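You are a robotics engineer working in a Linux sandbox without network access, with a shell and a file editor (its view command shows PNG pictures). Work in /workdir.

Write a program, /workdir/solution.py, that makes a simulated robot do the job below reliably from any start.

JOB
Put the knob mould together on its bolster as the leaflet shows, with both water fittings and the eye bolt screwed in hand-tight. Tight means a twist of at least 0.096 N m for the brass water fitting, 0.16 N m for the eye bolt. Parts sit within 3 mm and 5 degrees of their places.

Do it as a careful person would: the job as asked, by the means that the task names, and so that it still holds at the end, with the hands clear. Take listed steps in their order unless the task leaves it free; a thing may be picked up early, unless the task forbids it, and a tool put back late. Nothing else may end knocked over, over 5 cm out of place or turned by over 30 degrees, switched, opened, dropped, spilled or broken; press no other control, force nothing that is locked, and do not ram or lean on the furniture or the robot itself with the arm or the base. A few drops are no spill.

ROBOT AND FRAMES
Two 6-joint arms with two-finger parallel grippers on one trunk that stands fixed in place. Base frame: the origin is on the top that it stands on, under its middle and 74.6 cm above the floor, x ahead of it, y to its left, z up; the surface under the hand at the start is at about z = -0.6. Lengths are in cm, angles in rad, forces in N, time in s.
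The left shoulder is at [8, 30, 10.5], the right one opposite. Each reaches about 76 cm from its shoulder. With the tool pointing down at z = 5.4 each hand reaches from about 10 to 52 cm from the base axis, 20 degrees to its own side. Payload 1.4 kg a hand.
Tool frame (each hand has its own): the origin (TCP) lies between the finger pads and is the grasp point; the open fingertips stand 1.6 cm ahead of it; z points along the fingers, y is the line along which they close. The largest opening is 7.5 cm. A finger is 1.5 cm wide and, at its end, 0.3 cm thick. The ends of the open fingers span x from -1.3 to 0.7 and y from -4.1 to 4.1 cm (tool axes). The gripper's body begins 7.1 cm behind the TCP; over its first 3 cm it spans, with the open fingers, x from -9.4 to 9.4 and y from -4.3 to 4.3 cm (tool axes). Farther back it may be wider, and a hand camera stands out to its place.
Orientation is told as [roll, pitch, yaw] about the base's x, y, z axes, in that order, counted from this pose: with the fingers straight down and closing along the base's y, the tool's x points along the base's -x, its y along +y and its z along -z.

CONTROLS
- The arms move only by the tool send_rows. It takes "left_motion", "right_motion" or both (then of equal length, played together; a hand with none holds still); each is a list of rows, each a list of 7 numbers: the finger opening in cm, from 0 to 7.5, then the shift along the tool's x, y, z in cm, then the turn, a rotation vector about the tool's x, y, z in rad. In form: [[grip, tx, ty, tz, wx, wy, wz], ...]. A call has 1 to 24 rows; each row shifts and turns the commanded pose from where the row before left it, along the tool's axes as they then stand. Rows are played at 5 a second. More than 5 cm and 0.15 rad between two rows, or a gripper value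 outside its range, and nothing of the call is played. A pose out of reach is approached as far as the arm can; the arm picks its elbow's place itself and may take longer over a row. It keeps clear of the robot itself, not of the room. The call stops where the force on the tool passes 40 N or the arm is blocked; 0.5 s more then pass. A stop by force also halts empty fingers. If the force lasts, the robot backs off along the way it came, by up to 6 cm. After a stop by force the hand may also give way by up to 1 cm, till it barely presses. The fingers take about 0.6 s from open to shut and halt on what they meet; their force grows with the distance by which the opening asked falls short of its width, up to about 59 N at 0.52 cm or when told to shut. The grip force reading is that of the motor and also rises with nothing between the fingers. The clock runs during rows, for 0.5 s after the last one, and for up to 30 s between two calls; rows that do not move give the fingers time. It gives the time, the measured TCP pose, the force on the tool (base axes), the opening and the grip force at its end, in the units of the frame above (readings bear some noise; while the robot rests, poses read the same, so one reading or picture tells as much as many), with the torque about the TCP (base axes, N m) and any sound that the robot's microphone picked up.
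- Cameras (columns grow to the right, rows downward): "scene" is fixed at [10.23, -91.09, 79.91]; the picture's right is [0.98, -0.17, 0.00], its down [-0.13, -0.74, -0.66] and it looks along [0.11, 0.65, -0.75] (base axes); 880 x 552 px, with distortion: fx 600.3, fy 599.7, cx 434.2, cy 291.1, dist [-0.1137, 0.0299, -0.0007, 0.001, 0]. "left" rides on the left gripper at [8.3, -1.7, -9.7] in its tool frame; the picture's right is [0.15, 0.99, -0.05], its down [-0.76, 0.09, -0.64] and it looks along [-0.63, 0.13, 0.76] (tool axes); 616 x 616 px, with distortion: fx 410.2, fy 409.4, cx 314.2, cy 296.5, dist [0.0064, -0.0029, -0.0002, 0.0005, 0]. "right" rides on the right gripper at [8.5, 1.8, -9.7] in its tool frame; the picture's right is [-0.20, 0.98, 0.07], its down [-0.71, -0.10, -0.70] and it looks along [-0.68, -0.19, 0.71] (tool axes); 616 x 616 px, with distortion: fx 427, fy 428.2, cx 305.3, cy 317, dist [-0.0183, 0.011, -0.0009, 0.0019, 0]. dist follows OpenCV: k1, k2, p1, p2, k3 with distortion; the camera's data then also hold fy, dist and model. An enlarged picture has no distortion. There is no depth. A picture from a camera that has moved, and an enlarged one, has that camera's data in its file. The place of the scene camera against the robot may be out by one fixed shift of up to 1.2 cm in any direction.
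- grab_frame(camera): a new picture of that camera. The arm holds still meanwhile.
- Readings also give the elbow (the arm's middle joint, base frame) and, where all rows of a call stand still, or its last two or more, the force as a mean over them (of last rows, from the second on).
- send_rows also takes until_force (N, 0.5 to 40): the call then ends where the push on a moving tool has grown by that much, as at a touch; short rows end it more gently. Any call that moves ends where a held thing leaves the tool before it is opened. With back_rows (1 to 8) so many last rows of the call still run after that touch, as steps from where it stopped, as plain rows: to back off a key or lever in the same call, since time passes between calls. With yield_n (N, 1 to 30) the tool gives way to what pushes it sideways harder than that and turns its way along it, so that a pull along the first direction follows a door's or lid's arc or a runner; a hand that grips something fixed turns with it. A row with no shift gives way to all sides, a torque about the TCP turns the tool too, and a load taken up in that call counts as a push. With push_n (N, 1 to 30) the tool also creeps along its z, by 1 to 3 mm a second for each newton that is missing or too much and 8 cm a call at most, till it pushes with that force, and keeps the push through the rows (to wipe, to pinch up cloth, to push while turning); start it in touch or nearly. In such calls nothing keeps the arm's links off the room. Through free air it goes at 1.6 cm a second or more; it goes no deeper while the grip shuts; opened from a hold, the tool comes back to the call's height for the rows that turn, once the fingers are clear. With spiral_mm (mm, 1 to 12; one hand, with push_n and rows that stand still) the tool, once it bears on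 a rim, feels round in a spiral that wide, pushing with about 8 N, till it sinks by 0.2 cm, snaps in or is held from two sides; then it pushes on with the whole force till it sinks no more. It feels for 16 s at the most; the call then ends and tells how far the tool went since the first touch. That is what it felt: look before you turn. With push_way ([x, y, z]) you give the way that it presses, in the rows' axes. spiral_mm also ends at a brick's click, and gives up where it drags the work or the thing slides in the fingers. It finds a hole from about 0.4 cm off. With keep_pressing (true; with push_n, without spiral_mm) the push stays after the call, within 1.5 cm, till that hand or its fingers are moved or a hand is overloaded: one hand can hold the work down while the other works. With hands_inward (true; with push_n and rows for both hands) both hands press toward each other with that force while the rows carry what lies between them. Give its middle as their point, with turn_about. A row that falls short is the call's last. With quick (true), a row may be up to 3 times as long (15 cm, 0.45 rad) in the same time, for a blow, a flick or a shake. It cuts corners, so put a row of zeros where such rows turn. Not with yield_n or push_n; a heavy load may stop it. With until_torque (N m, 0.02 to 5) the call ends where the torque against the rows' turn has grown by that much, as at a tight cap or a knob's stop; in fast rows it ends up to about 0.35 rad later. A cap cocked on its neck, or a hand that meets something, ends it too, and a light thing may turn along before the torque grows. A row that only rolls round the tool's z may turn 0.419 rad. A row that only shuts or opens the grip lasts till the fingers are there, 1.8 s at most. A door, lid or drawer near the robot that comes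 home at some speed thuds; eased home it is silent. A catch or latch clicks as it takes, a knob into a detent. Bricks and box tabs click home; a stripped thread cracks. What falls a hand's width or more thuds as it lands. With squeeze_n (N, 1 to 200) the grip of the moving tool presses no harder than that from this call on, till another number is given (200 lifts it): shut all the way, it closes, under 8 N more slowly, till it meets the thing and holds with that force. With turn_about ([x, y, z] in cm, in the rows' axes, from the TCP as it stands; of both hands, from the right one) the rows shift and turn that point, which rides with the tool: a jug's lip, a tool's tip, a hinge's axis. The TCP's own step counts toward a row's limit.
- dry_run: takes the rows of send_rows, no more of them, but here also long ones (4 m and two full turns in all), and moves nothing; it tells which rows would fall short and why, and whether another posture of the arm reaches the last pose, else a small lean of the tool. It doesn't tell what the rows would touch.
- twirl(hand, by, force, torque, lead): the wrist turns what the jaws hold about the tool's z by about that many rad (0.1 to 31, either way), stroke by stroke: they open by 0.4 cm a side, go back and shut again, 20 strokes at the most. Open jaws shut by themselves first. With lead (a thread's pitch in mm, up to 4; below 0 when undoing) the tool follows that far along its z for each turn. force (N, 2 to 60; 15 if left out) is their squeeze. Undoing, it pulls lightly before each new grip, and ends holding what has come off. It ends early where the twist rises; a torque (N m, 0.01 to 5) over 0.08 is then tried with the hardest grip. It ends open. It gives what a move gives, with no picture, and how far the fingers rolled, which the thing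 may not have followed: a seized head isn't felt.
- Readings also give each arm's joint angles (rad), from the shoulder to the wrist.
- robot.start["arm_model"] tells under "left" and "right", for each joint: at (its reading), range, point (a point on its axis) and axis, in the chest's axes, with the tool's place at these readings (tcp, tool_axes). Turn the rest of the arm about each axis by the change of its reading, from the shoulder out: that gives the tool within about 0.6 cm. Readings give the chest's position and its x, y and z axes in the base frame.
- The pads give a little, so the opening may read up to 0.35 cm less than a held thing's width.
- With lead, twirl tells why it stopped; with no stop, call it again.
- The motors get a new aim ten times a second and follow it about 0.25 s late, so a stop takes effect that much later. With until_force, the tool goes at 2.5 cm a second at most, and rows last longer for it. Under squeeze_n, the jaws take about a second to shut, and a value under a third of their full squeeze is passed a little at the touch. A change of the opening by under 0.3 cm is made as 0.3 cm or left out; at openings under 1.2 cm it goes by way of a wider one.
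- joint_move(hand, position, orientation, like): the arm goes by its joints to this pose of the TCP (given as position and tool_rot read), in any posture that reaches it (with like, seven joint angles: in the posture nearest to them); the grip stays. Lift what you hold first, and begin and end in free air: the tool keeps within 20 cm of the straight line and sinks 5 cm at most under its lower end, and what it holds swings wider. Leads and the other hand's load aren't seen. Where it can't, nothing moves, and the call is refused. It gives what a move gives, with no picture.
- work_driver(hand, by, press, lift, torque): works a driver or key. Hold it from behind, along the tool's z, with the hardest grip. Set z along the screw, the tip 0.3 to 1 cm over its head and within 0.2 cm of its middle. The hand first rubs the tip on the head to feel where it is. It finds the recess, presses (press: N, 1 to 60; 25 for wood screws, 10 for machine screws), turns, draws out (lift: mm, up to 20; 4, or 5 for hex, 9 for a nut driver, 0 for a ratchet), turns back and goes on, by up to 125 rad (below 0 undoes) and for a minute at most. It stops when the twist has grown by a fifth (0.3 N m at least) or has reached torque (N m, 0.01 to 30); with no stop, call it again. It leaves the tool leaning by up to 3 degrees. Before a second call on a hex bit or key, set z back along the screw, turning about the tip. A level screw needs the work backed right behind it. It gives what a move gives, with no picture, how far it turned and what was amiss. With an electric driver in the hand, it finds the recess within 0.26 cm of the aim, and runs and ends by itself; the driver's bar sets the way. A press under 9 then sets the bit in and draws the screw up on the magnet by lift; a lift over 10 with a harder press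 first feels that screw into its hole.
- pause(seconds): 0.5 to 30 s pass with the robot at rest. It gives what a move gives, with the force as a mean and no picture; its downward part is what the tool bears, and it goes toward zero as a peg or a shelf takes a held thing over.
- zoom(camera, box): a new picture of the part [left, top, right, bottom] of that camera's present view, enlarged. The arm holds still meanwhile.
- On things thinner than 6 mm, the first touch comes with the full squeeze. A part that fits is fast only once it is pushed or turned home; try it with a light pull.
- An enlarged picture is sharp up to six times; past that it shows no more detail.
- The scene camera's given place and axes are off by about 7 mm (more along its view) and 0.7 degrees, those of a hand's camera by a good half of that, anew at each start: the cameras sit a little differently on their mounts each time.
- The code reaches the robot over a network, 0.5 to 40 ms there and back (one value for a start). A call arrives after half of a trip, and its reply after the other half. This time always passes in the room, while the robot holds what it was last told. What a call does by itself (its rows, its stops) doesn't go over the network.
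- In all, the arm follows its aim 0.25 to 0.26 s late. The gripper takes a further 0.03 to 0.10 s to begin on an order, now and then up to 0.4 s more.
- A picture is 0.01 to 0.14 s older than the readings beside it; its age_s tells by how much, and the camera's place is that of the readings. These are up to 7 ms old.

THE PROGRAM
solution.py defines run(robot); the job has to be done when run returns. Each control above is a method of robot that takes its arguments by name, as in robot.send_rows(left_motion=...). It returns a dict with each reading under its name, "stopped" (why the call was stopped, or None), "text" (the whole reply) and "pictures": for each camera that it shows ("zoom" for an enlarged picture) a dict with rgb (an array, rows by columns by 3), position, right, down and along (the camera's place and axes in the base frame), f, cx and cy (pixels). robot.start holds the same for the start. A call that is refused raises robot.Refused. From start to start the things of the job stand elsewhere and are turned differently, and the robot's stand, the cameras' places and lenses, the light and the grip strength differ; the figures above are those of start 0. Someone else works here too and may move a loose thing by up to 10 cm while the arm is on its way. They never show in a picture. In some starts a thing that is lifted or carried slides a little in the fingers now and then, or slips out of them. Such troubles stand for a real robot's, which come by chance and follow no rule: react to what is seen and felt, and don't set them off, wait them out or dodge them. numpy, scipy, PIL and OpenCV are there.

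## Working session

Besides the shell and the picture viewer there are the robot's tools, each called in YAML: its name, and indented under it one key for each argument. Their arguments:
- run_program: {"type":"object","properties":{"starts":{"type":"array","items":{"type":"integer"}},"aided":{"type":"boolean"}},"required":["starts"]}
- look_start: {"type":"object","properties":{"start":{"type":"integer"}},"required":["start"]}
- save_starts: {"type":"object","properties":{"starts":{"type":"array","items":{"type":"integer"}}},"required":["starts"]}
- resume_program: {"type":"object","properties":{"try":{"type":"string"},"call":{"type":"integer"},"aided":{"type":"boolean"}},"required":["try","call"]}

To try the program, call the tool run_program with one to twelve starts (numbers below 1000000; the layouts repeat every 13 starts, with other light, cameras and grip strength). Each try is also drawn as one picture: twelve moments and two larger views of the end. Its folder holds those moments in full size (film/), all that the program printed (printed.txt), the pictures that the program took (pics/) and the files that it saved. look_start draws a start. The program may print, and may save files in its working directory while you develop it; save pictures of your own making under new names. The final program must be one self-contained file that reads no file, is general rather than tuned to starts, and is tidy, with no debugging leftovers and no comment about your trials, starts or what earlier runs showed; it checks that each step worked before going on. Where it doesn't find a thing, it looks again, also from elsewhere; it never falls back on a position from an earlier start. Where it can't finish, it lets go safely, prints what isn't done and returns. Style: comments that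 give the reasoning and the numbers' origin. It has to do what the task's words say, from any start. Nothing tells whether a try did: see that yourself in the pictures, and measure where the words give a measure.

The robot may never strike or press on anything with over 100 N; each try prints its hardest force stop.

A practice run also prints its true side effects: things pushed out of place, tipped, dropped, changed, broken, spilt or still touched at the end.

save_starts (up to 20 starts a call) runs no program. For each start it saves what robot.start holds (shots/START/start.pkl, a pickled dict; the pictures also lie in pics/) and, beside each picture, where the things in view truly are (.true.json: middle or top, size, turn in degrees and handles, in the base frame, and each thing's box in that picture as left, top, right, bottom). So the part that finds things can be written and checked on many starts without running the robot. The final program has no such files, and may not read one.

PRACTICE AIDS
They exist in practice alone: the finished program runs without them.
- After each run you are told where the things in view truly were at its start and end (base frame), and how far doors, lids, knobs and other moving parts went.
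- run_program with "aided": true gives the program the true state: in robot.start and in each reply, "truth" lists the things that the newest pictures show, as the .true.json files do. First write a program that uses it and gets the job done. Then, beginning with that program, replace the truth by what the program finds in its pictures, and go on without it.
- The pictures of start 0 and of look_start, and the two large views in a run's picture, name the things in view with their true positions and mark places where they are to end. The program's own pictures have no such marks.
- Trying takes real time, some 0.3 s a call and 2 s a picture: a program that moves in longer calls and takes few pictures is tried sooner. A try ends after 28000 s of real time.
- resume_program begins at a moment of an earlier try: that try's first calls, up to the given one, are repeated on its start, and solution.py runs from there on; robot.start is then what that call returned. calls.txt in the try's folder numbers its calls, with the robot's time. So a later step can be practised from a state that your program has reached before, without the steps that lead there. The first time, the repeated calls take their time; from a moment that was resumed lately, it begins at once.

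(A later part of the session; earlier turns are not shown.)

```bash
cd /workdir; cat src/00_head.py src/10_shape.py src/20_parts.py
```

```text
"""Assembles the knob mould on its bolster, with the right arm.

Lengths are in cm, angles in rad.  A "pose" is a 4 x 4 matrix.
"""
from contextlib import suppress

import cv2
import numpy as np
from scipy.optimize import least_squares
from scipy.spatial import ConvexHull
from scipy.spatial.transform import Rotation

PI = np.pi
DEG = PI / 180


class Trouble(Exception):
    """A step did not work out."""


class Lost(Trouble):
    """A thing is nowhere to be seen, so it is no use trying again."""


# ------------------------------------------------------------------------------------- poses

DOWN = np.diag([-1.0, 1.0, -1.0, 1.0])      # the tool's axes at roll = pitch = yaw = 0


def pose(place=(0, 0, 0), turn=(0, 0, 0)):
    """The pose with this origin and this rotation vector."""
    out = np.eye(4)
    out[:3, :3] = cv2.Rodrigues(np.array(turn, float))[0]
    out[:3, 3] = place
    return out


def at(x=0.0, y=0.0, z=0.0, yaw=0.0):
    return pose((x, y, z), (0, 0, yaw))


def hand_at(point, yaw, lean=0.0):
    """The tool pointing down at that point; lean swings the fingertips away from the camera."""
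    return at(*point, yaw) @ pose(turn=(0, -lean, 0)) @ DOWN


def raised(frame, height):
    return at(z=height) @ frame


def from_six(six):
    return pose(six[:3], six[3:])


def to_six(frame):
    return np.r_[frame[:3, 3], Rotation.from_matrix(frame[:3, :3]).as_rotvec()]


def inv(frame):
    out = np.eye(4)
    out[:3, :3] = frame[:3, :3].T
    out[:3, 3] = -frame[:3, 3] @ frame[:3, :3]
    return out


def carry(frame, points):
    return np.asarray(points, float) @ frame[:3, :3].T + frame[:3, 3]


def gap(start, end):
    """Shift and rotation vector, both in the outer axes, that take start to end."""
    turn = Rotation.from_matrix(end[:3, :3] @ start[:3, :3].T).as_rotvec()
    return np.r_[end[:3, 3] - start[:3, 3], turn]


def nudged(frame, six):
    """The inverse of gap: frame, shifted and turned about its own origin in the outer axes."""
    out = pose(turn=six[3:]) @ frame
    out[:3, 3] = frame[:3, 3] + six[:3]
    return out


def wrap(angle, period=2 * PI):
    return (angle + period / 2) % period - period / 2


def yaw_of(frame):
    return np.arctan2(-frame[0, 1], frame[1, 1])


def tilt_of(frame):
    return np.arccos(np.clip(frame[2, 2], -1, 1))


def norm(vectors):
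    return np.linalg.norm(vectors, axis=-1)


def unit(vectors):
    return vectors / np.maximum(norm(vectors), 1e-9)[..., None]


def square(count, pitch):
    """A level grid of count by count points about the origin."""
    ticks = (np.arange(count) - (count - 1) / 2) * pitch
    return np.array([(x, y, 0) for x in ticks for y in ticks])


def plumb(reach):
    """Points a millimetre apart, from so far below the origin to so far above it."""
    return np.arange(-reach, reach, 0.1)[:, None] * (0, 0, 1)


# ------------------------------------------------------------------------------------ shapes

class Shape:
    """A rigid thing as the camera sees it: points on its edges, and convex blocks that hide.

    A row of edges holds a point, the edge's direction, the normals of the two faces that meet
    there, whether it is a crease (else it shows only as an outline) and its block's number.
    """

    def __init__(self):
        self.edges = np.zeros((0, 14))
        self.blocks = []            # the face planes of each block
        self.corners = []           # the corner points of each block

    def block(self, points):
        hull = ConvexHull(np.reshape(points, (-1, 3)))
        self.blocks.append(np.unique(hull.equations.round(4), axis=0))
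        self.corners.append(hull.points[hull.vertices])
        return self

    def lines(self, start, end, left, right, crease, step=0.25):
        """Adds straight edges to the last block, with a point every step."""
        crease = np.broadcast_to(crease, np.shape(start)[:-1]).ravel()
        start, end, left, right = (np.broadcast_to(a, np.shape(start)).reshape(-1, 3)
                                   for a in (start, end, left, right))
        count = np.maximum(1, np.round(norm(end - start) / step + 0.013)).astype(int)
        i = np.repeat(np.arange(len(count)), count)
        share = np.concatenate([(np.arange(n) + 0.5) / n for n in count])[:, None]
        rows = np.c_[start[i] + share * (end - start)[i], unit(end - start)[i], left[i], right[i],
                     crease[i], np.full(len(i), len(self.blocks) - 1)]
        self.edges = np.vstack([self.edges, rows])
        return self

    def skin(self, loops, before, after, step=0.25):
        """Adds the edges of a surface spanned over loops; before and after are the normals of
        the faces that lie beyond its first and last loop."""
        loops = np.array(loops, float)
        onward = np.roll(loops, -1, axis=1)
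        faces = unit(np.cross(onward[:-1] - loops[:-1], loops[1:] - loops[:-1]))
        ends = [np.broadcast_to(n, loops[:1].shape) for n in (before, after)]
        sides = np.concatenate([ends[0], faces, ends[1]])
        self.lines(loops, onward, sides[:-1], sides[1:], True, step)
        if len(faces):
            previous = np.roll(faces, 1, axis=1)
            long = norm(loops[1:] - loops[:-1]) > 0.25
            if long.any():
                self.lines(loops[:-1][long], loops[1:][long], faces[long], previous[long],
                           (faces * previous).sum(-1)[long] < np.cos(35 * DEG), step)
        return self

    def solid(self, *loops, step=0.25):
        """A convex block, from its loops from the bottom up."""
        return self.block(loops).skin(loops, (0, 0, -1), (0, 0, 1), step)

    def hole(self, mouth, throat):
        """A chamfered hole in the top of the last block."""
        inward = unit(np.cross((0, 0, 1), np.roll(throat, -1, axis=0) - throat))
        return self.skin([mouth, throat], (0, 0, 1), inward)

    def mark(self, loop):
        """An outline drawn on the top of the last block."""
        return self.skin([loop], (0, 0, 1), (0, 0, 1))

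    def turned(self, *profile, sides=32):
        """A convex block of revolution, from its (radius, height) pairs."""
        return self.solid(*(disc(radius, z, sides=sides) for radius, z in profile), step=0.18)

    def add(self, other, frame=np.eye(4), scale=1.0):
        """Takes in another shape, scaled and then set at that pose."""
        edges = other.edges.copy()
        edges[:, :3] = carry(frame, scale * edges[:, :3])
        edges[:, 3:12] = (edges[:, 3:12].reshape(-1, 3) @ frame[:3, :3].T).reshape(-1, 9)
        edges[:, 13] += len(self.blocks)
        self.edges = np.vstack([self.edges, edges])
        for corners in other.corners:
            self.block(carry(frame, scale * corners))
        return self

    def hides(self, points, eye, own=None, margin=0.0):
        """Which points have a block, grown by margin, between them and the eye."""
        hidden = np.zeros(len(points), bool)
        rays = eye - points
        for number, (planes, corners) in enumerate(zip(self.blocks, self.corners)):
            middle = corners.mean(0)
            near = norm(np.cross(middle - points, unit(rays))) < norm(corners - middle).max() + margin
            near &= ~hidden if own is None else ~hidden & (own != number)
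            if near.any():
                outside = points[near] @ planes[:, :3].T + planes[:, 3] - margin
                closing = rays[near] @ planes[:, :3].T
                cross = -outside / np.where(closing == 0, 1e-9, closing)
                enter = np.where(closing < 0, cross, 0).max(1)
                leave = np.where(closing >= 0, cross, 1).min(1)
                hidden[near] = np.maximum(enter, 0) < np.minimum(leave, 1)
        return hidden

    def distance(self, points):
        """About how far the nearest of these points is from the shape; below 0 inside it."""
        return min((points @ planes[:, :3].T + planes[:, 3]).max(1).min(initial=99) for planes in self.blocks)

    def seen_from(self, eye):
        """Points and directions of the edges that show from there."""
        edges = self.edges
        rays = eye - edges[:, :3]
        left, right = (edges[:, 6:9] * rays).sum(1) > 0, (edges[:, 9:12] * rays).sum(1) > 0
        edges = edges[np.where(edges[:, 12] > 0, left | right, left != right)]
        return edges[~self.hides(edges[:, :3], eye, edges[:, 13], -0.01), :6]


def disc(radius, z, x=0.0, y=0.0, sides=32):
    angle = np.arange(sides) * 2 * PI / sides
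    return np.c_[x + radius * np.cos(angle), y + radius * np.sin(angle), np.full(sides, z)]


def oblong(half_x, half_y, z, x=0.0, y=0.0):
    return np.array([[x + i * half_x, y + j * half_y, z] for i, j in ((1, -1), (1, 1), (-1, 1), (-1, -1))])


def rounded(half_x, half_y, radius, z):
    angle = (np.arange(12) % 3 / 2 + np.arange(12) // 3 - 1) * PI / 2
    corners = np.repeat(oblong(half_x - radius, half_y - radius, z), 3, axis=0)
    return corners + radius * np.c_[np.cos(angle), np.sin(angle), np.zeros(12)]


# ------------------------------------------------------------------------------------- parts
# The measures are taken from the cameras' pictures of the parts.  The whole kit is some percent
# larger or smaller from start to start; Bench.calibrate finds by how much.

BOLSTER_HEIGHT = 3.5
TIP = 1.457                         # the fingertips stand this far ahead of the TCP
FINGERTIPS = np.array([[0.7, 0, TIP], [-0.55, 0, TIP]])


def bolster_shape():
    """Origin in the middle of the top, x towards the OUT port, y towards the eye bolt's hole."""
    shape = Shape().solid(rounded(9, 7, 0.4, -BOLSTER_HEIGHT), rounded(9, 7, 0.4, -0.1),
                          rounded(8.9, 6.9, 0.3, 0), step=0.4)
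    shape.edges = shape.edges[shape.edges[:, 2] > -0.11]    # the dark foot has no sure outline
    for x in (-2.5, 2.5):
        shape.hole(oblong(1.62, 1.62, 0, x), oblong(1.52, 1.52, -0.1, x))
    for x, y, radius in ((-5.8, 0, 0.81), (5.8, 0, 0.66), (-5, -5.2, 0.515), (5, -5.2, 0.515), (0, 5.2, 0.415)):
        shape.hole(disc(radius + 0.1, 0, x, y, 24), disc(radius, -0.1, x, y, 24))
    return shape


def holder_shape(half_x, half_y, height):
    return Shape().solid(rounded(half_x, half_y, 0.3, 0), rounded(half_x, half_y, 0.3, height))


def plate_shape():
    shape = Shape().solid(rounded(7.5, 2.75, 0.35, 0), rounded(7.5, 2.75, 0.35, 2.73),
                          rounded(7.43, 2.68, 0.28, 2.8), step=0.4)
    for x, radius in ((-5.8, 0.815), (5.8, 0.66), (0, 0.515)):
        shape.hole(disc(radius + 0.08, 2.8, x, 0, 24), disc(radius, 2.72, x, 0, 24))
    return shape


def core_shape(round_top):
    shape = Shape().solid(oblong(1.35, 1.35, 0), oblong(1.5, 1.5, 0.15), oblong(1.5, 1.5, 2.2), step=0.18)
    if round_top:
        return shape.turned((1.3, 2.2), (1.25, 3.6), (1.1, 3.8), sides=12)
    return shape.solid(oblong(0.75, 1.3, 2.2), oblong(0.75, 1.3, 3.6), oblong(0.6, 1.15, 3.8), step=0.18)


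def pillar_shape(radius, length):
    shank = [(radius, z) for z in (0.12, 3.2, 3.29, 3.9, 3.99, 4.6, 4.69, length - 1.0)]      # with its grooves
    return Shape().turned((radius - 0.12, 0), *shank, (radius - 0.223, length))


def fitting_shape():
    shape = Shape().turned((0.42, 0), (0.5, 0.08), (0.5, 0.9)).turned((0.98, 0.9), (0.98, 2.0), sides=6)
    return shape.turned(*((0.47, z) for z in (2.0, 2.57, 2.77, 3.28)), (0.35, 3.4)).mark(disc(0.29, 3.41))


def eye_bolt_shape():
    shape = Shape().turned((0.3, 0), (0.4, 0.1), (0.4, 1.3)).turned((1.0, 1.3), (1.0, 1.7))
    tube = -np.arange(16) * PI / 8
    section = np.c_[1.4 + 0.4 * np.cos(tube), 0.4 * np.sin(tube), np.zeros(16)]
    loops = [carry(pose((0, 0, 3.5), (0, -angle, 0)), section) for angle in np.linspace(0, 2 * PI, 25)]
    for start, end in zip(loops, loops[1:]):
        faces = unit(np.cross(np.roll(start, -1, axis=0) - start, end - start))
        shape.block([start, end]).lines(start, end, faces, np.roll(faces, 1, axis=0), False)
    return shape


def bush_shape():
    shape = Shape().turned((0.41, 0), (0.5, 0.09), (0.5, 2.7))
    return shape.turned((1.4, 2.7), (1.4, 4.15), (1.25, 4.3)).mark(disc(0.71, 4.3))


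def ring_shape():
    return Shape().turned((2.6, 0), (2.6, 1.3), sides=48).hole(disc(1.55, 1.3), disc(1.43, 1.18))


def finger_outline(opening):
    """The fingers' outline as the hand's camera sees it, in the tool's frame."""
    outline = np.array([(-4.67, 0.21, -3.2), (-2.47, 0.05, -0.8), (-0.49, -0.015, 1.405), (0.673, 0, TIP),
                        (0.673, 0.28, TIP), (0.665, 0.77, -1.25), (0.665, 1.58, -3.2)]) + (0, opening / 2, 0)
    shape = Shape()
    for points in (outline, outline * (1, -1, 1)):
        for start, end, step in zip(points, points[1:], (0.15, 0.15, 0.1, 0.03, 0.1, 0.15)):
            shape.lines(start[None], end[None], (1, 0, 0), (1, 0, 0), True, step)
    return shape


def fingers_shape(opening):
    levels = [[(x, opening / 2 + y, z) for x in (0.7, back) for y in (0, thickness)]
              for back, thickness, z in ((-0.55, 0.3, 1.5), (-2.9, 0.8, -1.25), (-7, 2.7, -5.6))]
    shape = Shape()
    for finger in (np.array(levels), np.array(levels) * (1, -1, 1)):
        shape.block(finger[:2]).block(finger[1:])
    return shape


# The gripper's body and the camera on its bracket, in the tool's frame.  With the fingertips on
# the table, the one touches it at a lean of 36 degrees and the other at 51 degrees.
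BODY = Shape().block([oblong(5.2, 6.5, z, -4.2) for z in (-5.4, -14)])
BULK = Shape().add(BODY).block([oblong(half, 2.5, z, half, 1.8) for half, z in ((4.4, -9.3), (5.2, -11.2), (5.2, -14))])


class Thing:
    """Something that is sought on the bench.  It looks the same every period degrees.

    lies: how it may lie after a fall, each as its tilt and its turn about its own axis, in degrees.
    """

    def __init__(self, name, shape, scale, period, lies=()):
        self.name = name
        self.shape = Shape().add(shape, scale=scale)
        self.period = period * DEG
        corners = np.vstack(self.shape.corners)
        self.corners = corners[ConvexHull(corners).vertices]
        self.height = corners[:, 2].max()
        self.middle = np.array([0, 0, (self.height + corners[:, 2].min()) / 2])
        self.radius = norm(corners - self.middle).max()
        self.girth = norm(corners[:, :2]).max()
        self.rests = [self.resting(tilt, turn) for tilt, turn in [(0, 0), *lies]]
        self.twin = None            # another thing that it could be taken for
        self.home = None            # where it was seen first
        self.pose = None
        self.lost = True            # it has to be looked for
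        self.fallen = False         # it may not be upright any more

    def resting(self, tilt, turn):
        """Its pose on a level top, with its middle over the origin, tilted towards x."""
        frame = at(yaw=PI / 2) @ pose(turn=(tilt * DEG, 0, 0)) @ at(yaw=turn * DEG)
        return at(*-carry(frame, self.middle)[:2], -carry(frame, self.corners)[:, 2].min()) @ frame

    def spread(self):
        """How far its true pose may be from a guess."""
        return [0.5] * 3 + [0.12] * 3 if self.fallen else [0.5, 0.5, 0.25, 0.006, 0.006, 0.12]

    def seen_at(self, frame):
        self.pose = frame if tilt_of(frame) > 0.07 else at(*frame[:3, 3], yaw_of(frame))
        self.home = self.pose if self.home is None else self.home
        self.lost = False


class Holder(Thing):
    def __init__(self, name, scale, size, period, slots, parts):
        super().__init__(name, holder_shape(*size), scale, period)
        self.slots = scale * np.array(slots)
        self.parts = parts          # those that stand in it, in any order


class Part(Thing):
    """One part of the mould.  Its origin is the middle of its foot."""

    def __init__(self, name, shape, scale, period, seat, tips, grips,
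                 entry=0.0, bite=0.5, snug=False, twist=0.0, stands=0.0, waists=(), lies=()):
        super().__init__(name, shape, scale, period, lies)
        self.seat = scale * np.array(seat)      # its place, in the bolster's frame
        self.tips = scale * tips                # the fingertips' height over its foot, when held
        self.waists = [scale * waist for waist in waists]   # how far from its foot it is taken, when it lies
        self.grips = [(yaw * DEG, scale * width) for yaw, width in grips]
        self.depth = scale * (entry - seat[2])  # how far above its seat it meets the mould
        self.bite = bite                        # sunk in by so much, it stays there by itself
        self.snug = snug                        # it goes home only under a firm push
        self.twist = twist                      # N m that make it tight, if it has a thread
        self.stands = scale * stands            # its foot's height over the table, in its holder
        self.turns = np.arange(0, 360, ROUND if twist else period) * DEG    # the ways round that fit
        self.top_heavy = bool(twist or snug)    # these have a head on a thin shank
        self.done = False

    def grasps(self, frame):
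        """The ways to take it when it stands or lies so: the tool's pose in its frame, and the width."""
        if tilt_of(frame) < 0.5 or not self.waists:
            for yaw, width in self.grips:
                for lean in np.arange(0, 0.71, 0.1):
                    yield hand_at((0, 0, self.tips + 0.67 * np.sin(lean)), yaw, lean) @ at(z=-TIP), width
            return
        up = frame[2, :3]
        side = np.arctan2(up[1], up[0])
        # Along a wall there is room only at its ends.
        ways = [([hand_at(self.middle, side, -PI / 2) @ at(yaw=turn) for turn in (-PI / 2, PI / 2)], self.height)]
        for waist in self.waists:
            section = self.shape.edges[np.abs(self.shape.edges[:, 2] - waist) < 0.4, :2]
            for yaw in (side, side + PI) if up[2] > -0.95 else np.arange(4) * PI / 2:
                ways.append(([hand_at((0, 0, waist), yaw, lean) for lean in np.arange(-PI, PI, 0.05)],
                             np.ptp(section @ (-np.sin(yaw), np.cos(yaw)))))
        for tips, width in ways:
            fingers = fingers_shape(width + 0.3)
            for grasp in (one @ at(-0.1, 0, 0.3 - TIP) for one in tips if tilt_of(frame @ one @ DOWN) < 1.1):
                clear = (carry(grasp, FINGERTIPS) @ up).min() - (self.corners @ up).min()
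                if fingers.distance(carry(inv(grasp), self.shape.edges[:, :3])) > 0:    # they meet nothing wider first
                    yield at(*up * max(0, 0.12 - clear)) @ grasp, width

    def ways_down(self, held):
        """How it can be stood and laid on the mat when it is held so, with the hand clear of the mat."""
        rests = [np.eye(4)]
        if self.waists:
            down, along = -self.rests[1][2], held[2]
            rests.append(self.rests[1] @ at(yaw=np.arctan2(down[1], down[0]) - np.arctan2(along[1], along[0])))
        return [rest for rest in rests if carry(rest @ inv(held), np.vstack(BULK.corners))[:, 2].min() > 0.4]


ROUND = 20                          # the steps, in degrees, in which round things are turned


def every(step, width, first=0):
    """Grips all round a part: their yaw in its frame, and the width that the fingers meet."""
    return [(yaw, width) for yaw in range(first, 360, step)]


def make_kit(scale):
    """The parts in the order of the leaflet's steps 2 to 8 (step 1 is the bolster), and the holders."""
    side, head = [(tilt, 0) for tilt in (90, 22, 45, 68, 112, 135)], [(180, 0)]      # it may lean on something
    sides = side + [(tilt, 90) for tilt, _ in side]
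    fittings = [Part(f"{port} water fitting", fitting_shape(), scale, 60, (x, -5.2, -0.85), 1.2, every(60, 1.7),
                     bite=0.17, twist=0.096, stands=0.7, waists=[1.45, 2.85], lies=side)
                for port, x in (("IN", -5), ("OUT", 5))]
    eye_bolt = Part("eye bolt", eye_bolt_shape(), scale, 180, (0, 5.2, -1.27), 2.2, every(180, 0.8),
                    bite=0.17, twist=0.16, stands=1.85, waists=[3.5], lies=[(100, 0)] + side[1:])
    cores = [Part("round core", core_shape(True), scale, 90, (-2.5, 0, -2.2), 2.65, every(30, 2.5, 15),
                  waists=[1.75, 3.05], lies=side + head),
             Part("oblong core", core_shape(False), scale, 180, (2.5, 0, -2.2), 2.65,
                  every(180, 2.6) + every(180, 1.5, 90), waists=[1.75, 3.05], lies=sides)]
    pillars = [Part(f"{kind} pillar", pillar_shape(radius, length), scale, ROUND, (x, 0, -2.15), 2.8,
                    every(ROUND, 2 * radius), stands=0.3, waists=[3.0, length - 1.2], lies=side)
               for kind, radius, length, x in (("thick", 0.8, 6.4, -5.8), ("thin", 0.65, 5.7, 5.8))]
    plate = Part("cavity plate", plate_shape(), scale, 360, (0, 0, 0), 1.0, every(180, 5.5),
                 entry=4.25, bite=1.3, lies=[(tilt, turn) for tilt in (15, 30) for turn in range(0, 360, 45)])
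    # The bush is a press fit from the hole's mouth on.
    bush = Part("sprue bush", bush_shape(), scale, ROUND, (0, 0, 0.1), 3.15, every(ROUND, 2.8),
                entry=2.8, snug=True, stands=0.4, waists=[3.4, 1.0], lies=side + head)
    ring = Part("locating ring", ring_shape(), scale, ROUND, (0, 0, 2.8), 0.4, every(ROUND, 5.2),
                entry=4.4, lies=side[1:3])
    for first, second in (cores, pillars):
        first.twin, second.twin = second, first
    holders = [Holder("square holder", scale, (5.5, 5.5, 1.6), 90, square(2, 6), fittings + pillars),
               Holder("long holder", scale, (5.5, 2.3, 3.1), 180, [(-2.8, 0, 0), (2.8, 0, 0)], [bush, eye_bolt])]
    return fittings + [eye_bolt] + cores + pillars + [plate, bush, ring], holders
```

```bash
cd /workdir; cat src/60_bench.py
```

```text
# ------------------------------------------------------------------------------------- bench

# Places to look from: radius and bearing about the arm's foot, height, and the hand's turn from
# looking outward.  Turned aside, the camera sees what lies close to the arm's foot.
LOOKOUTS = [(23, -1.4, 16, 1.4), (23, -1.0, 16, 1.4), (25, -1.1, 15.5, 0), (25, -0.55, 15.5, 0),
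            (25, 0, 15.5, 0), (25, 0.55, 15.5, 0), (25, 1.1, 15.5, 0), (33, 0.7, 14, 0)]

# Poses over the bolster (x, y, z, turn, lean), spread so that every joint's error shows.
GAUGE_POSES = [(0, -2, 11, 0, 0), (0, 2, 5, 0, 0), (2, 0, 9, 1.4, 0), (0, 0, 5, 1.2, 0.2), (-2, 0, 9, -1.3, 0),
               (-1, -3, 6, -0.6, 0.25), (-5, -5.2, 4, 0, 0), (5, -5.2, 4, 0, 0), (0, -6, 11, 0, 0)]

REACH = 60                          # leaning, the hand gets down to the table this far from the arm's foot
MAP = 121                           # cells along a side of the table's map, 1 cm each
SURE = 0.3                          # a thing that is there shows 0.4 to 0.8 of its edges; chance gives 0.2


def guesses_near(thing, guess):
    """The ways round in which a nearly symmetric thing could be taken to stand like that."""
    return [guess, guess @ at(yaw=thing.period / 2)] if thing.period > ROUND * DEG else [guess]


def odds(thing, frame):
    """How likely a thing is to rest so.  It seldom leans on something, and seldom rolls far."""
    rolled = 0 if thing.pose is None or not thing.fallen else norm(gap(thing.pose, frame)[:2])
    return (1.0 if abs(np.sin(2 * tilt_of(frame))) < 0.45 else 0.7) / (1 + (rolled / 45) ** 2)


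def aslant(tool):
    """Whether the hand leans so far that it can only start a part, and has to take it anew then."""
    return tilt_of(tool @ DOWN) > 0.45


class Bench:
    """What is known of the things on the bench, and the looking that it comes from."""

    def __init__(self, arm):
        self.arm, self.kin = arm, arm.kin
        self.views, self.holders = [], []
        self.parts = make_kit(1.0)[0]
        self.cells = square(MAP, 1.0) + (*self.kin.foot, 0)     # a map of the table about the arm
        self.mat = np.zeros(MAP * MAP, bool)                    # where the bare mat was seen
        self.covered = np.zeros(MAP * MAP, bool)                # where something unknown was seen
        self.strangers = np.zeros((0, 3))                       # points on those unknown things

    # ---- gauging the arm

    def view_from(self, frame, around=None, radius=0.0):
        with suppress(Trouble):     # where the hand falls short, the picture from there serves as well
            self.arm.swing(self.arm.within_reach(frame))
        return self.arm.look(around, radius)

    def look_from(self, lookouts):
        return [self.view_from(hand_at(self.kin.polar(radius, bearing, z), bearing + turn))
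                for radius, bearing, z, turn in lookouts]

    def survey(self):
        bearing = self.kin.bearing(self.arm.tool[:3, 3])
        self.arm.swing(hand_at(self.kin.polar(25, bearing, 15), bearing))
        self.views = self.look_from(LOOKOUTS)
        self.calibrate()
        self.parts, self.holders = make_kit(self.scale)
        self.cells[:, 2] = self.table
        self.find_parts()

    def spot_bolster(self, view):
        shape = bolster_shape()
        guesses = outline_matches(view, shape, 3.0, np.arange(-180, 180, 5) * DEG, 4)
        return best(fit([view], shape, guess, [1.5, 1.5, 2, 0.08, 0.08, 0.1], 0.8) for guess in guesses)

    def calibrate(self):
        arm = self.arm
        rough, share, _ = best(self.spot_bolster(view) for view in self.views)
        if share < 0.35:
            raise Trouble("the bolster was not found")
        gauges = []
        for x, y, z, turn, lean in GAUGE_POSES:
            point = carry(at(*rough[:3, 3], yaw_of(rough)), (x, y, z))
            target = hand_at(point, self.kin.bearing(point) + turn, lean)
            if self.kin.reaches(target):
                gauges.append(self.view_from(target))
        self.views += gauges
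        self.find_mount()
        self.bolster, self.scale, sightings = rough, 1.0, []
        for view in gauges:
            view.eye = self.kin.forward(view.joints) @ arm.mount
            seen = inv(view.eye) @ self.bolster
            seen[:3, 3] /= self.scale
            found = fit([view], bolster_shape(), view.eye @ seen, [1, 1, 1, 0.05, 0.05, 0.05], 0.6)
            if found[1] < 0.45:
                found = best([found, self.spot_bolster(view)])
            if found[1] > 0.35:
                sightings.append((view.joints, inv(view.eye) @ found[0]))
                self.adjust(sightings)
        if len(sightings) < 5:
            raise Trouble("the bolster was not seen well enough to gauge the arm by it")
        for view in self.views:
            view.eye = self.kin.forward(view.joints) @ arm.mount
        self.table = self.bolster[2, 3] - BOLSTER_HEIGHT * self.scale
        self.mould = Thing("bolster", bolster_shape(), self.scale, 360)      # its shape grows with each part
        self.mould.seen_at(self.bolster)

    def find_mount(self):
        """Finds where the camera truly sits on the hand: in the mean of many pictures only the
        fingers stay sharp."""
        arm = self.arm
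        arm.lens.image, arm.lens.eye = sum(view.image for view in self.views) / len(self.views), arm.told_mount
        guesses = [at(*shift) for shift in np.vstack([np.zeros(3), 0.5 * np.eye(3), -0.5 * np.eye(3)])]
        shift, share, _ = best(fit([arm.lens], finger_outline(WIDE), guess, [0.5] * 3 + [0.003] * 3, 0.8)
                               for guess in guesses)
        if share > 0.4:
            arm.mount = inv(shift) @ arm.told_mount
        for view in self.views:
            view.hand = arm.hand()

    def adjust(self, sightings):
        """Finds the arm's errors, the kit's size and the bolster's pose that explain all sightings."""
        usual = np.r_[0, 0.02, np.zeros(11), -0.02]      # the arm sags at the shoulder, its foot leans back
        spread = np.r_[0.004, 0.03, [0.05] * 4, [0.1] * 3, [0.006] * 3, 0.01, 0.008]
        noise = np.r_[[0.06] * 3, [0.004] * 3]      # mostly the joints' play

        def misfit(values):
            self.bolster, self.scale, self.kin.errors = at(*values[:4]), values[4], usual + values[5:] * spread
            misses = [values[5:], [(self.scale - 1) / 0.05]]
            for joints, seen in sightings:
                seen = seen.copy()
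                seen[:3, 3] *= self.scale           # a larger bolster looks the same from farther off
                misses.append(gap(self.bolster, self.kin.forward(joints) @ self.arm.mount @ seen) / noise)
            return np.concatenate(misses)

        first = np.r_[self.bolster[:3, 3], yaw_of(self.bolster), self.scale, (self.kin.errors - usual) / spread]
        misfit(least_squares(misfit, first, method="lm", xtol=1e-5).x)

    # ---- what stands where

    def things(self, but=None):
        """Everything whose place is known; mounted parts count as the mould."""
        loose = [part for part in self.parts if not part.done]
        return [thing for thing in [self.mould] + self.holders + loose if not thing.lost and thing is not but]

    def screens(self, but=None):
        """What may hide a thing, set a little low so that it does not hide what stands on it."""
        return [(thing.shape, raised(thing.pose, -0.12)) for thing in self.things(but)]

    def obstacles(self, but=None):
        return np.vstack([carry(thing.pose, thing.shape.edges[::2, :3]) for thing in self.things(but)] + [self.strangers])

    def chart(self, views):
        """Brings the map up to date.  What covers the mat and is not known, as the crates and the
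        leaflet, is taken to be 8 cm high and to overhang by 1 cm, as the near crates do."""
        seen, bare = np.zeros((2, MAP * MAP), bool)
        for view in views:
            shown = view.shows(self.cells, self.screens()) & (norm(self.cells - view.eye[:3, 3]) < 50)
            seen |= shown
            bare |= shown & view.on_mat(self.cells)
        self.mat = np.where(seen, bare, self.mat)
        self.covered = np.where(seen, ~bare, self.covered)
        solid = cv2.erode(self.covered.reshape(MAP, MAP).astype(np.uint8), np.ones((3, 3)))     # not the mat's stains
        rim = self.cells[(cv2.dilate(solid, np.ones((5, 5))) > solid).ravel()]
        self.strangers = np.vstack([rim + (0, 0, z) for z in (2, 5, 8)])

    def free_spots(self, part):
        """The freest places on the mat to put a part, at several distances from the arm's foot."""
        taken = np.vstack([self.obstacles(part), self.cells[~self.mat]])[:, :2]

        def room(spot):
            return norm(taken - spot[:2]).min()

        spots = [max((self.kin.polar(radius, bearing, self.table) for bearing in np.arange(-1.4, 1.0, 0.08)), key=room)
                 for radius in range(20, 41, 4)]
        return [spot for spot in spots if room(spot) >= min(part.radius + 3, max(map(room, spots)))]

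    def clearest(self, views, thing, frame, count):
        """The few views that show the most of a thing that stands there."""
        points = carry(frame, thing.middle) + (0, 0, 0.3 * thing.height) + square(4, 0.6 * thing.radius)
        screens = self.screens(thing)
        merit = [view.shows(points, screens).mean() ** 2 * view.pixels_per_cm(frame[:3, 3]) for view in views]
        return [views[i] for i in np.argsort(merit)[::-1][:count] if merit[i] > max(2, 0.5 * max(merit))]

    def ground(self, points, but=None):
        """The height of the level top under each point: the table's, or that of a large block."""
        heights = np.full(len(points), self.table)
        for thing in self.things(but):
            local = carry(inv(thing.pose), points)[:, :2]
            for corners in thing.shape.corners:
                low, high = corners.min(0), corners.max(0)
                if high[0] - low[0] > 8:
                    over = ((local > low[:2]) & (local < high[:2])).all(1)
                    heights[over] = np.maximum(heights[over], thing.pose[2, 3] + high[2])
        return heights

    def scan(self, thing, views, about, within):
        """The likeliest poses of a thing within so many cm of a point, on the mat or on a block."""
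        slop = thing.radius / 10
        side = min(12 * 1.4 * slop, 8)
        tiles, shifts = square(int(2 * within / side) + 2, side), square(12, side / 12)
        bare, found = self.cells[self.mat], []
        for tile in tiles[norm(tiles) < within + 0.71 * side] + (*about[:2], self.table):
            heights = self.ground(tile + 2 * shifts, thing)
            # The parts' pictures on the leaflet have no mat around them.
            if heights.max() == self.table and (norm(bare - tile) < side + 1).sum() < 0.3 * (side + 1) ** 2:
                continue
            for height in np.unique(heights) if thing.fallen else [self.table]:
                chosen = self.clearest(views, thing, at(*tile[:2], height), 2)
                middles = shifts + (*tile[:2], height + 1)
                if not (chosen and all(view.sample(view.fresh, view.project(middles)).any() for view in chosen)):
                    continue
                for rest in thing.rests[:None if thing.fallen else 1]:
                    for yaw in np.arange(0, (thing.period if abs(rest[2, 2]) > 0.99 else 2 * PI) - 0.15, 0.2):
                        frame = at(*tile[:2], height, yaw) @ rest
                        scores = np.mean([view.likeness(thing.shape.seen_from(carry(inv(frame), view.eye[:3, 3])),
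                                                        frame, shifts, slop) for view in chosen], axis=0)
                        found.append((odds(thing, frame) * scores.max(), at(*shifts[scores.argmax()]) @ frame))
        poses, middles = [], np.zeros((0, 3))
        for _, frame in sorted(found, key=lambda match: -match[0])[:1000]:
            middle = carry(frame, thing.middle)
            if (norm(middles - middle) < thing.radius).sum() < 2 + 6 * thing.fallen and self.vacant(thing, frame):
                poses.append(frame)
                middles = np.vstack([middles, middle])
        return poses[:10 + 14 * thing.fallen]

    def vacant(self, thing, frame):
        middle = carry(frame, [thing.middle])
        return all(other.shape.distance(carry(inv(other.pose), middle)) > 0.3 for other in self.things(thing))

    def recognise(self, thing, views, guess):
        """The pose near a guess at which these views show the thing, and how plainly."""
        chosen, screens = self.clearest(views, thing, guess, 3), self.screens(thing)

        def judge(what, near, reach):
            fits = [best(track(view, what.shape, start, square(11, 0.16), thing.spread(), screens, reach)
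                         for start in guesses_near(what, near)) for view in chosen]
            top = best(fits)[0]
            return top, np.mean([found[1] * (norm(found[0][:3, 2] - top[:3, 2]) < 0.2) for found in fits])

        if not chosen:
            return guess, 0.0
        frame, share = judge(thing, guess, max(0.25, thing.radius / 10))
        if share > SURE / 3:        # what one view has found helps the others
            frame, share = judge(thing, frame, 0.25)
        if isinstance(thing, Holder) and share > SURE:      # any block looks like a holder, but for what stands in it
            thing.seen_at(frame)
            first = thing.parts[0]
            share = min(share, max((self.recognise(first, views, slot)[1] for slot in self.slots(first)), default=0))
        if thing.twin and not thing.fallen and judge(thing.twin, frame, 0.25)[1] > share:
            return frame, 0.0
        others = [carry(part.pose, part.middle) for part in self.parts if part is not thing and not part.lost]
        return frame, share * all(norm(carry(frame, thing.middle) - other) > 0.9 for other in others)

    def novel(self, thing, frame, views):
        """Whether a thing that stands so would be where these views show a change."""
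        points, screens = carry(frame, thing.shape.edges[::5, :3]), self.screens(thing)
        fresh = np.concatenate([view.sample(view.fresh, view.project(points[view.shows(points, screens)])) for view in views])
        return fresh.sum() >= 0.7 * len(fresh)

    def candidates(self, thing, views, guesses, least=SURE, compared=()):
        """The different places near these poses where a thing may be, the plainest first."""
        found, kept = [self.recognise(thing, views, guess) for guess in guesses], []
        for frame, share in sorted(found, key=lambda one: -odds(thing, one[0]) * one[1]):
            apart = all(norm(carry(frame - other, thing.middle)) > thing.radius for other in kept)
            if share * np.sqrt(odds(thing, frame)) > least and apart and self.novel(thing, frame, compared or views):
                kept.append(frame)
        return kept

    def search(self, thing, views, guesses, compared=()):
        """Seeks a thing near these poses.  Tells whether it was found."""
        found = self.candidates(thing, views, guesses, SURE, compared)
        thing.lost = True
        if found:
            thing.seen_at(found[0])
        return bool(found)

    def slots(self, part):
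        """The poses in which a part may stand in its holder."""
        taken = np.array([other.pose[:2, 3] for other in self.things(part)])
        poses = [holder.pose @ at(*slot[:2], part.stands) for holder in self.holders
                 if part in holder.parts for slot in holder.slots]
        return [frame for frame in poses if norm(taken - frame[:2, 3]).min() > 1.5]

    def find_parts(self):
        """The large things first, as a corner of one may pass for a small one."""
        self.chart(self.views)
        loose = [part for part in self.parts if not part.stands]
        for thing in sorted(self.holders + loose, key=lambda one: -one.radius):
            if not self.search(thing, self.views, self.scan(thing, self.views, self.kin.foot, REACH)):
                self.locate(thing)
        for holder in self.holders:
            for part in holder.parts:
                if not self.search(part, self.views, self.slots(part)):
                    self.locate(part)
        self.covered[:] = False
        self.chart(self.views)

    def look_over(self, point, size):
        """Three pictures from different sides of the ball of that radius about a point."""
        radius, bearing, views = np.clip(self.kin.radius(point) - 1, 20, 33), self.kin.bearing(point), []
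        for aside in (-0.13, 0, 0.13):
            over = self.kin.polar(radius, np.clip(bearing + aside, -1.7, 1.2), 13)
            turn = wrap(np.arctan2(*(point - over)[1::-1]) - bearing)
            views.append(self.view_from(hand_at(over, bearing + np.clip(turn, -1.7, 1.7)), point, size))
        return views

    def rounds(self, thing):
        """Ever new sets of pictures to seek a thing in, each with the middle and radius of the search."""
        if thing.home is not None:      # what has changed since the survey shows where it went
            views = [self.view_from(self.kin.forward(old.joints)) for old in self.views[:len(LOOKOUTS)]]
            for view, old in zip(views, self.views):
                view.compare(old, carry(thing.home, 1.1 * thing.corners))
            yield views, self.kin.foot, REACH
            last = np.r_[thing.pose[:2, 3], self.table]
            yield self.look_over(last, 14), last, 14
        farther = [(radius + 5, bearing + 0.1, z - 2, turn) for radius, bearing, z, turn in LOOKOUTS]
        yield self.look_from(farther), self.kin.foot, REACH

    def locate(self, thing):
        """Looks for a thing anew, and then closely at the likeliest places."""
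        self.arm.rise(max(0, self.table + 12 - self.arm.aimed[2, 3]), 1.5)
        holes = self.slots(thing)
        if thing.fallen:
            holes += [self.mould.pose @ raised(at(*thing.seat, turn), z)
                      for z in np.arange(0, thing.depth + 0.3, 0.6) for turn in np.arange(0, thing.period, PI / 6)]
        for views, about, within in self.rounds(thing):
            for frame in self.candidates(thing, views, holes + self.scan(thing, views, about, within), SURE / 2)[:4]:
                middle = carry(frame, thing.middle)
                close = self.look_over(middle, thing.radius + 2.5)
                guesses = [hole for hole in holes if norm(carry(hole, thing.middle) - middle) < 2]
                if self.search(thing, close, [frame] + guesses + self.scan(thing, close, middle, 1), views):
                    self.chart(views)
                    return
        if thing.fallen or not isinstance(thing, Part):
            raise Lost(f"the {thing.name} was not found")
        thing.fallen = True         # it stands nowhere, so it may lie somewhere
        self.locate(thing)

    def find_lost(self, part):
        """Looks for whichever of the mould and that part is not at its place."""
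        if self.mould.lost:
            self.locate(self.mould)
            self.bolster = self.mould.pose
        if part.lost:
            self.locate(part)

    # ---- looking closely

    def refind(self, part):
        """Looks closely at a part that stands about where it was."""
        view, screens = self.arm.look(carry(part.pose, part.middle), part.radius + 1.5), self.screens(part)
        shifts = np.vstack([square(15, 0.14), plumb(part.depth * self.started(part))])
        frame, share, _ = best(track(view, part.shape, guess, shifts, part.spread(), screens)
                               for guess in guesses_near(part, part.pose))
        rival = 0
        if part.twin and not part.fallen:
            rival = best(fit([view], part.twin.shape, guess, [0.1] * 3 + part.spread()[3:], 0.2, screens)
                         for guess in guesses_near(part.twin, frame))[1]
        if share < max(SURE, rival):
            part.lost = True
            raise Trouble("it is not where it was seen")
        # Seen from above, what a part lies on tells its distance better than its size does.
        corners, sight = carry(frame, part.corners), unit(frame[:3, 3] - view.eye[:3, 3])
        aloft = (corners[:, 2] - self.ground(corners, part)).min()
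        if tilt_of(frame) > 0.5 and abs(aloft) < 0.7 and sight[2] < -0.6:
            frame = at(*-aloft * sight / sight[2]) @ frame
        part.seen_at(frame)

    def refind_mould(self):
        """Measures the mould from where the hand is, so that the arm's last errors cancel."""
        frame, share, _ = track(self.arm.look(), self.mould.shape, self.bolster, square(9, 0.2),
                                [0.3, 0.3, 0.3, 0.01, 0.01, 0.02], self.screens(self.mould))
        if share < SURE / 2:
            self.mould.lost = True
            raise Trouble("the bolster is not where it was")
        # The gauged arm errs by less than 0.6 cm; a flat or poor view may mislead by more.
        plain = share > 1.5 * SURE and not aslant(self.arm.tool)
        near = share > SURE and norm(gap(self.bolster, frame) * (1, 1, 1, 20, 20, 20)) < 0.6
        self.mould.pose = frame if plain or near else self.bolster

    def proud(self, part):
        """How far a part is above its seat; endless if it is not over it."""
        miss = (inv(self.mould.pose) @ part.pose)[:3, 3] - part.seat
        return miss[2] if norm(miss[:2]) < 1 and tilt_of(part.pose) < 0.3 else np.inf

    def started(self, part):
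        return self.proud(part) < part.depth - part.bite

    def gauge_in_seat(self, part):
        """Measures how deep and which way round a part stands in its seat.  Tells whether it is there."""
        was = inv(self.mould.pose) @ part.pose
        self.refind_mould()
        guess = self.mould.pose @ at(*part.seat[:2], was[2, 3], yaw_of(was))
        view = self.arm.look(carry(guess, part.middle), part.radius + 1.5)
        shifts = plumb(part.depth)
        turns = (0, -0.3, 0.3) if part.twist else (0,)      # the fingers may have slipped round it
        for play in (0.02, 0.15):       # the less it may be off to the side, the surer is its height
            spread = [play, play, 0.3, play / 5, play / 5, 0.2]
            frame, share, _ = best(track(view, part.shape, guess @ at(yaw=turn), shifts, spread, self.screens(part))
                                   for turn in turns)
            if share > 1.3 * SURE:
                break
        if share > SURE:
            part.pose = frame
        return share > SURE

    def take_in(self, part):
        """Counts a seated part to the mould."""
        seated = inv(self.mould.pose) @ part.pose
        self.mould.shape.add(part.shape, at(*part.seat, yaw_of(seated)))
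        part.done = True
```

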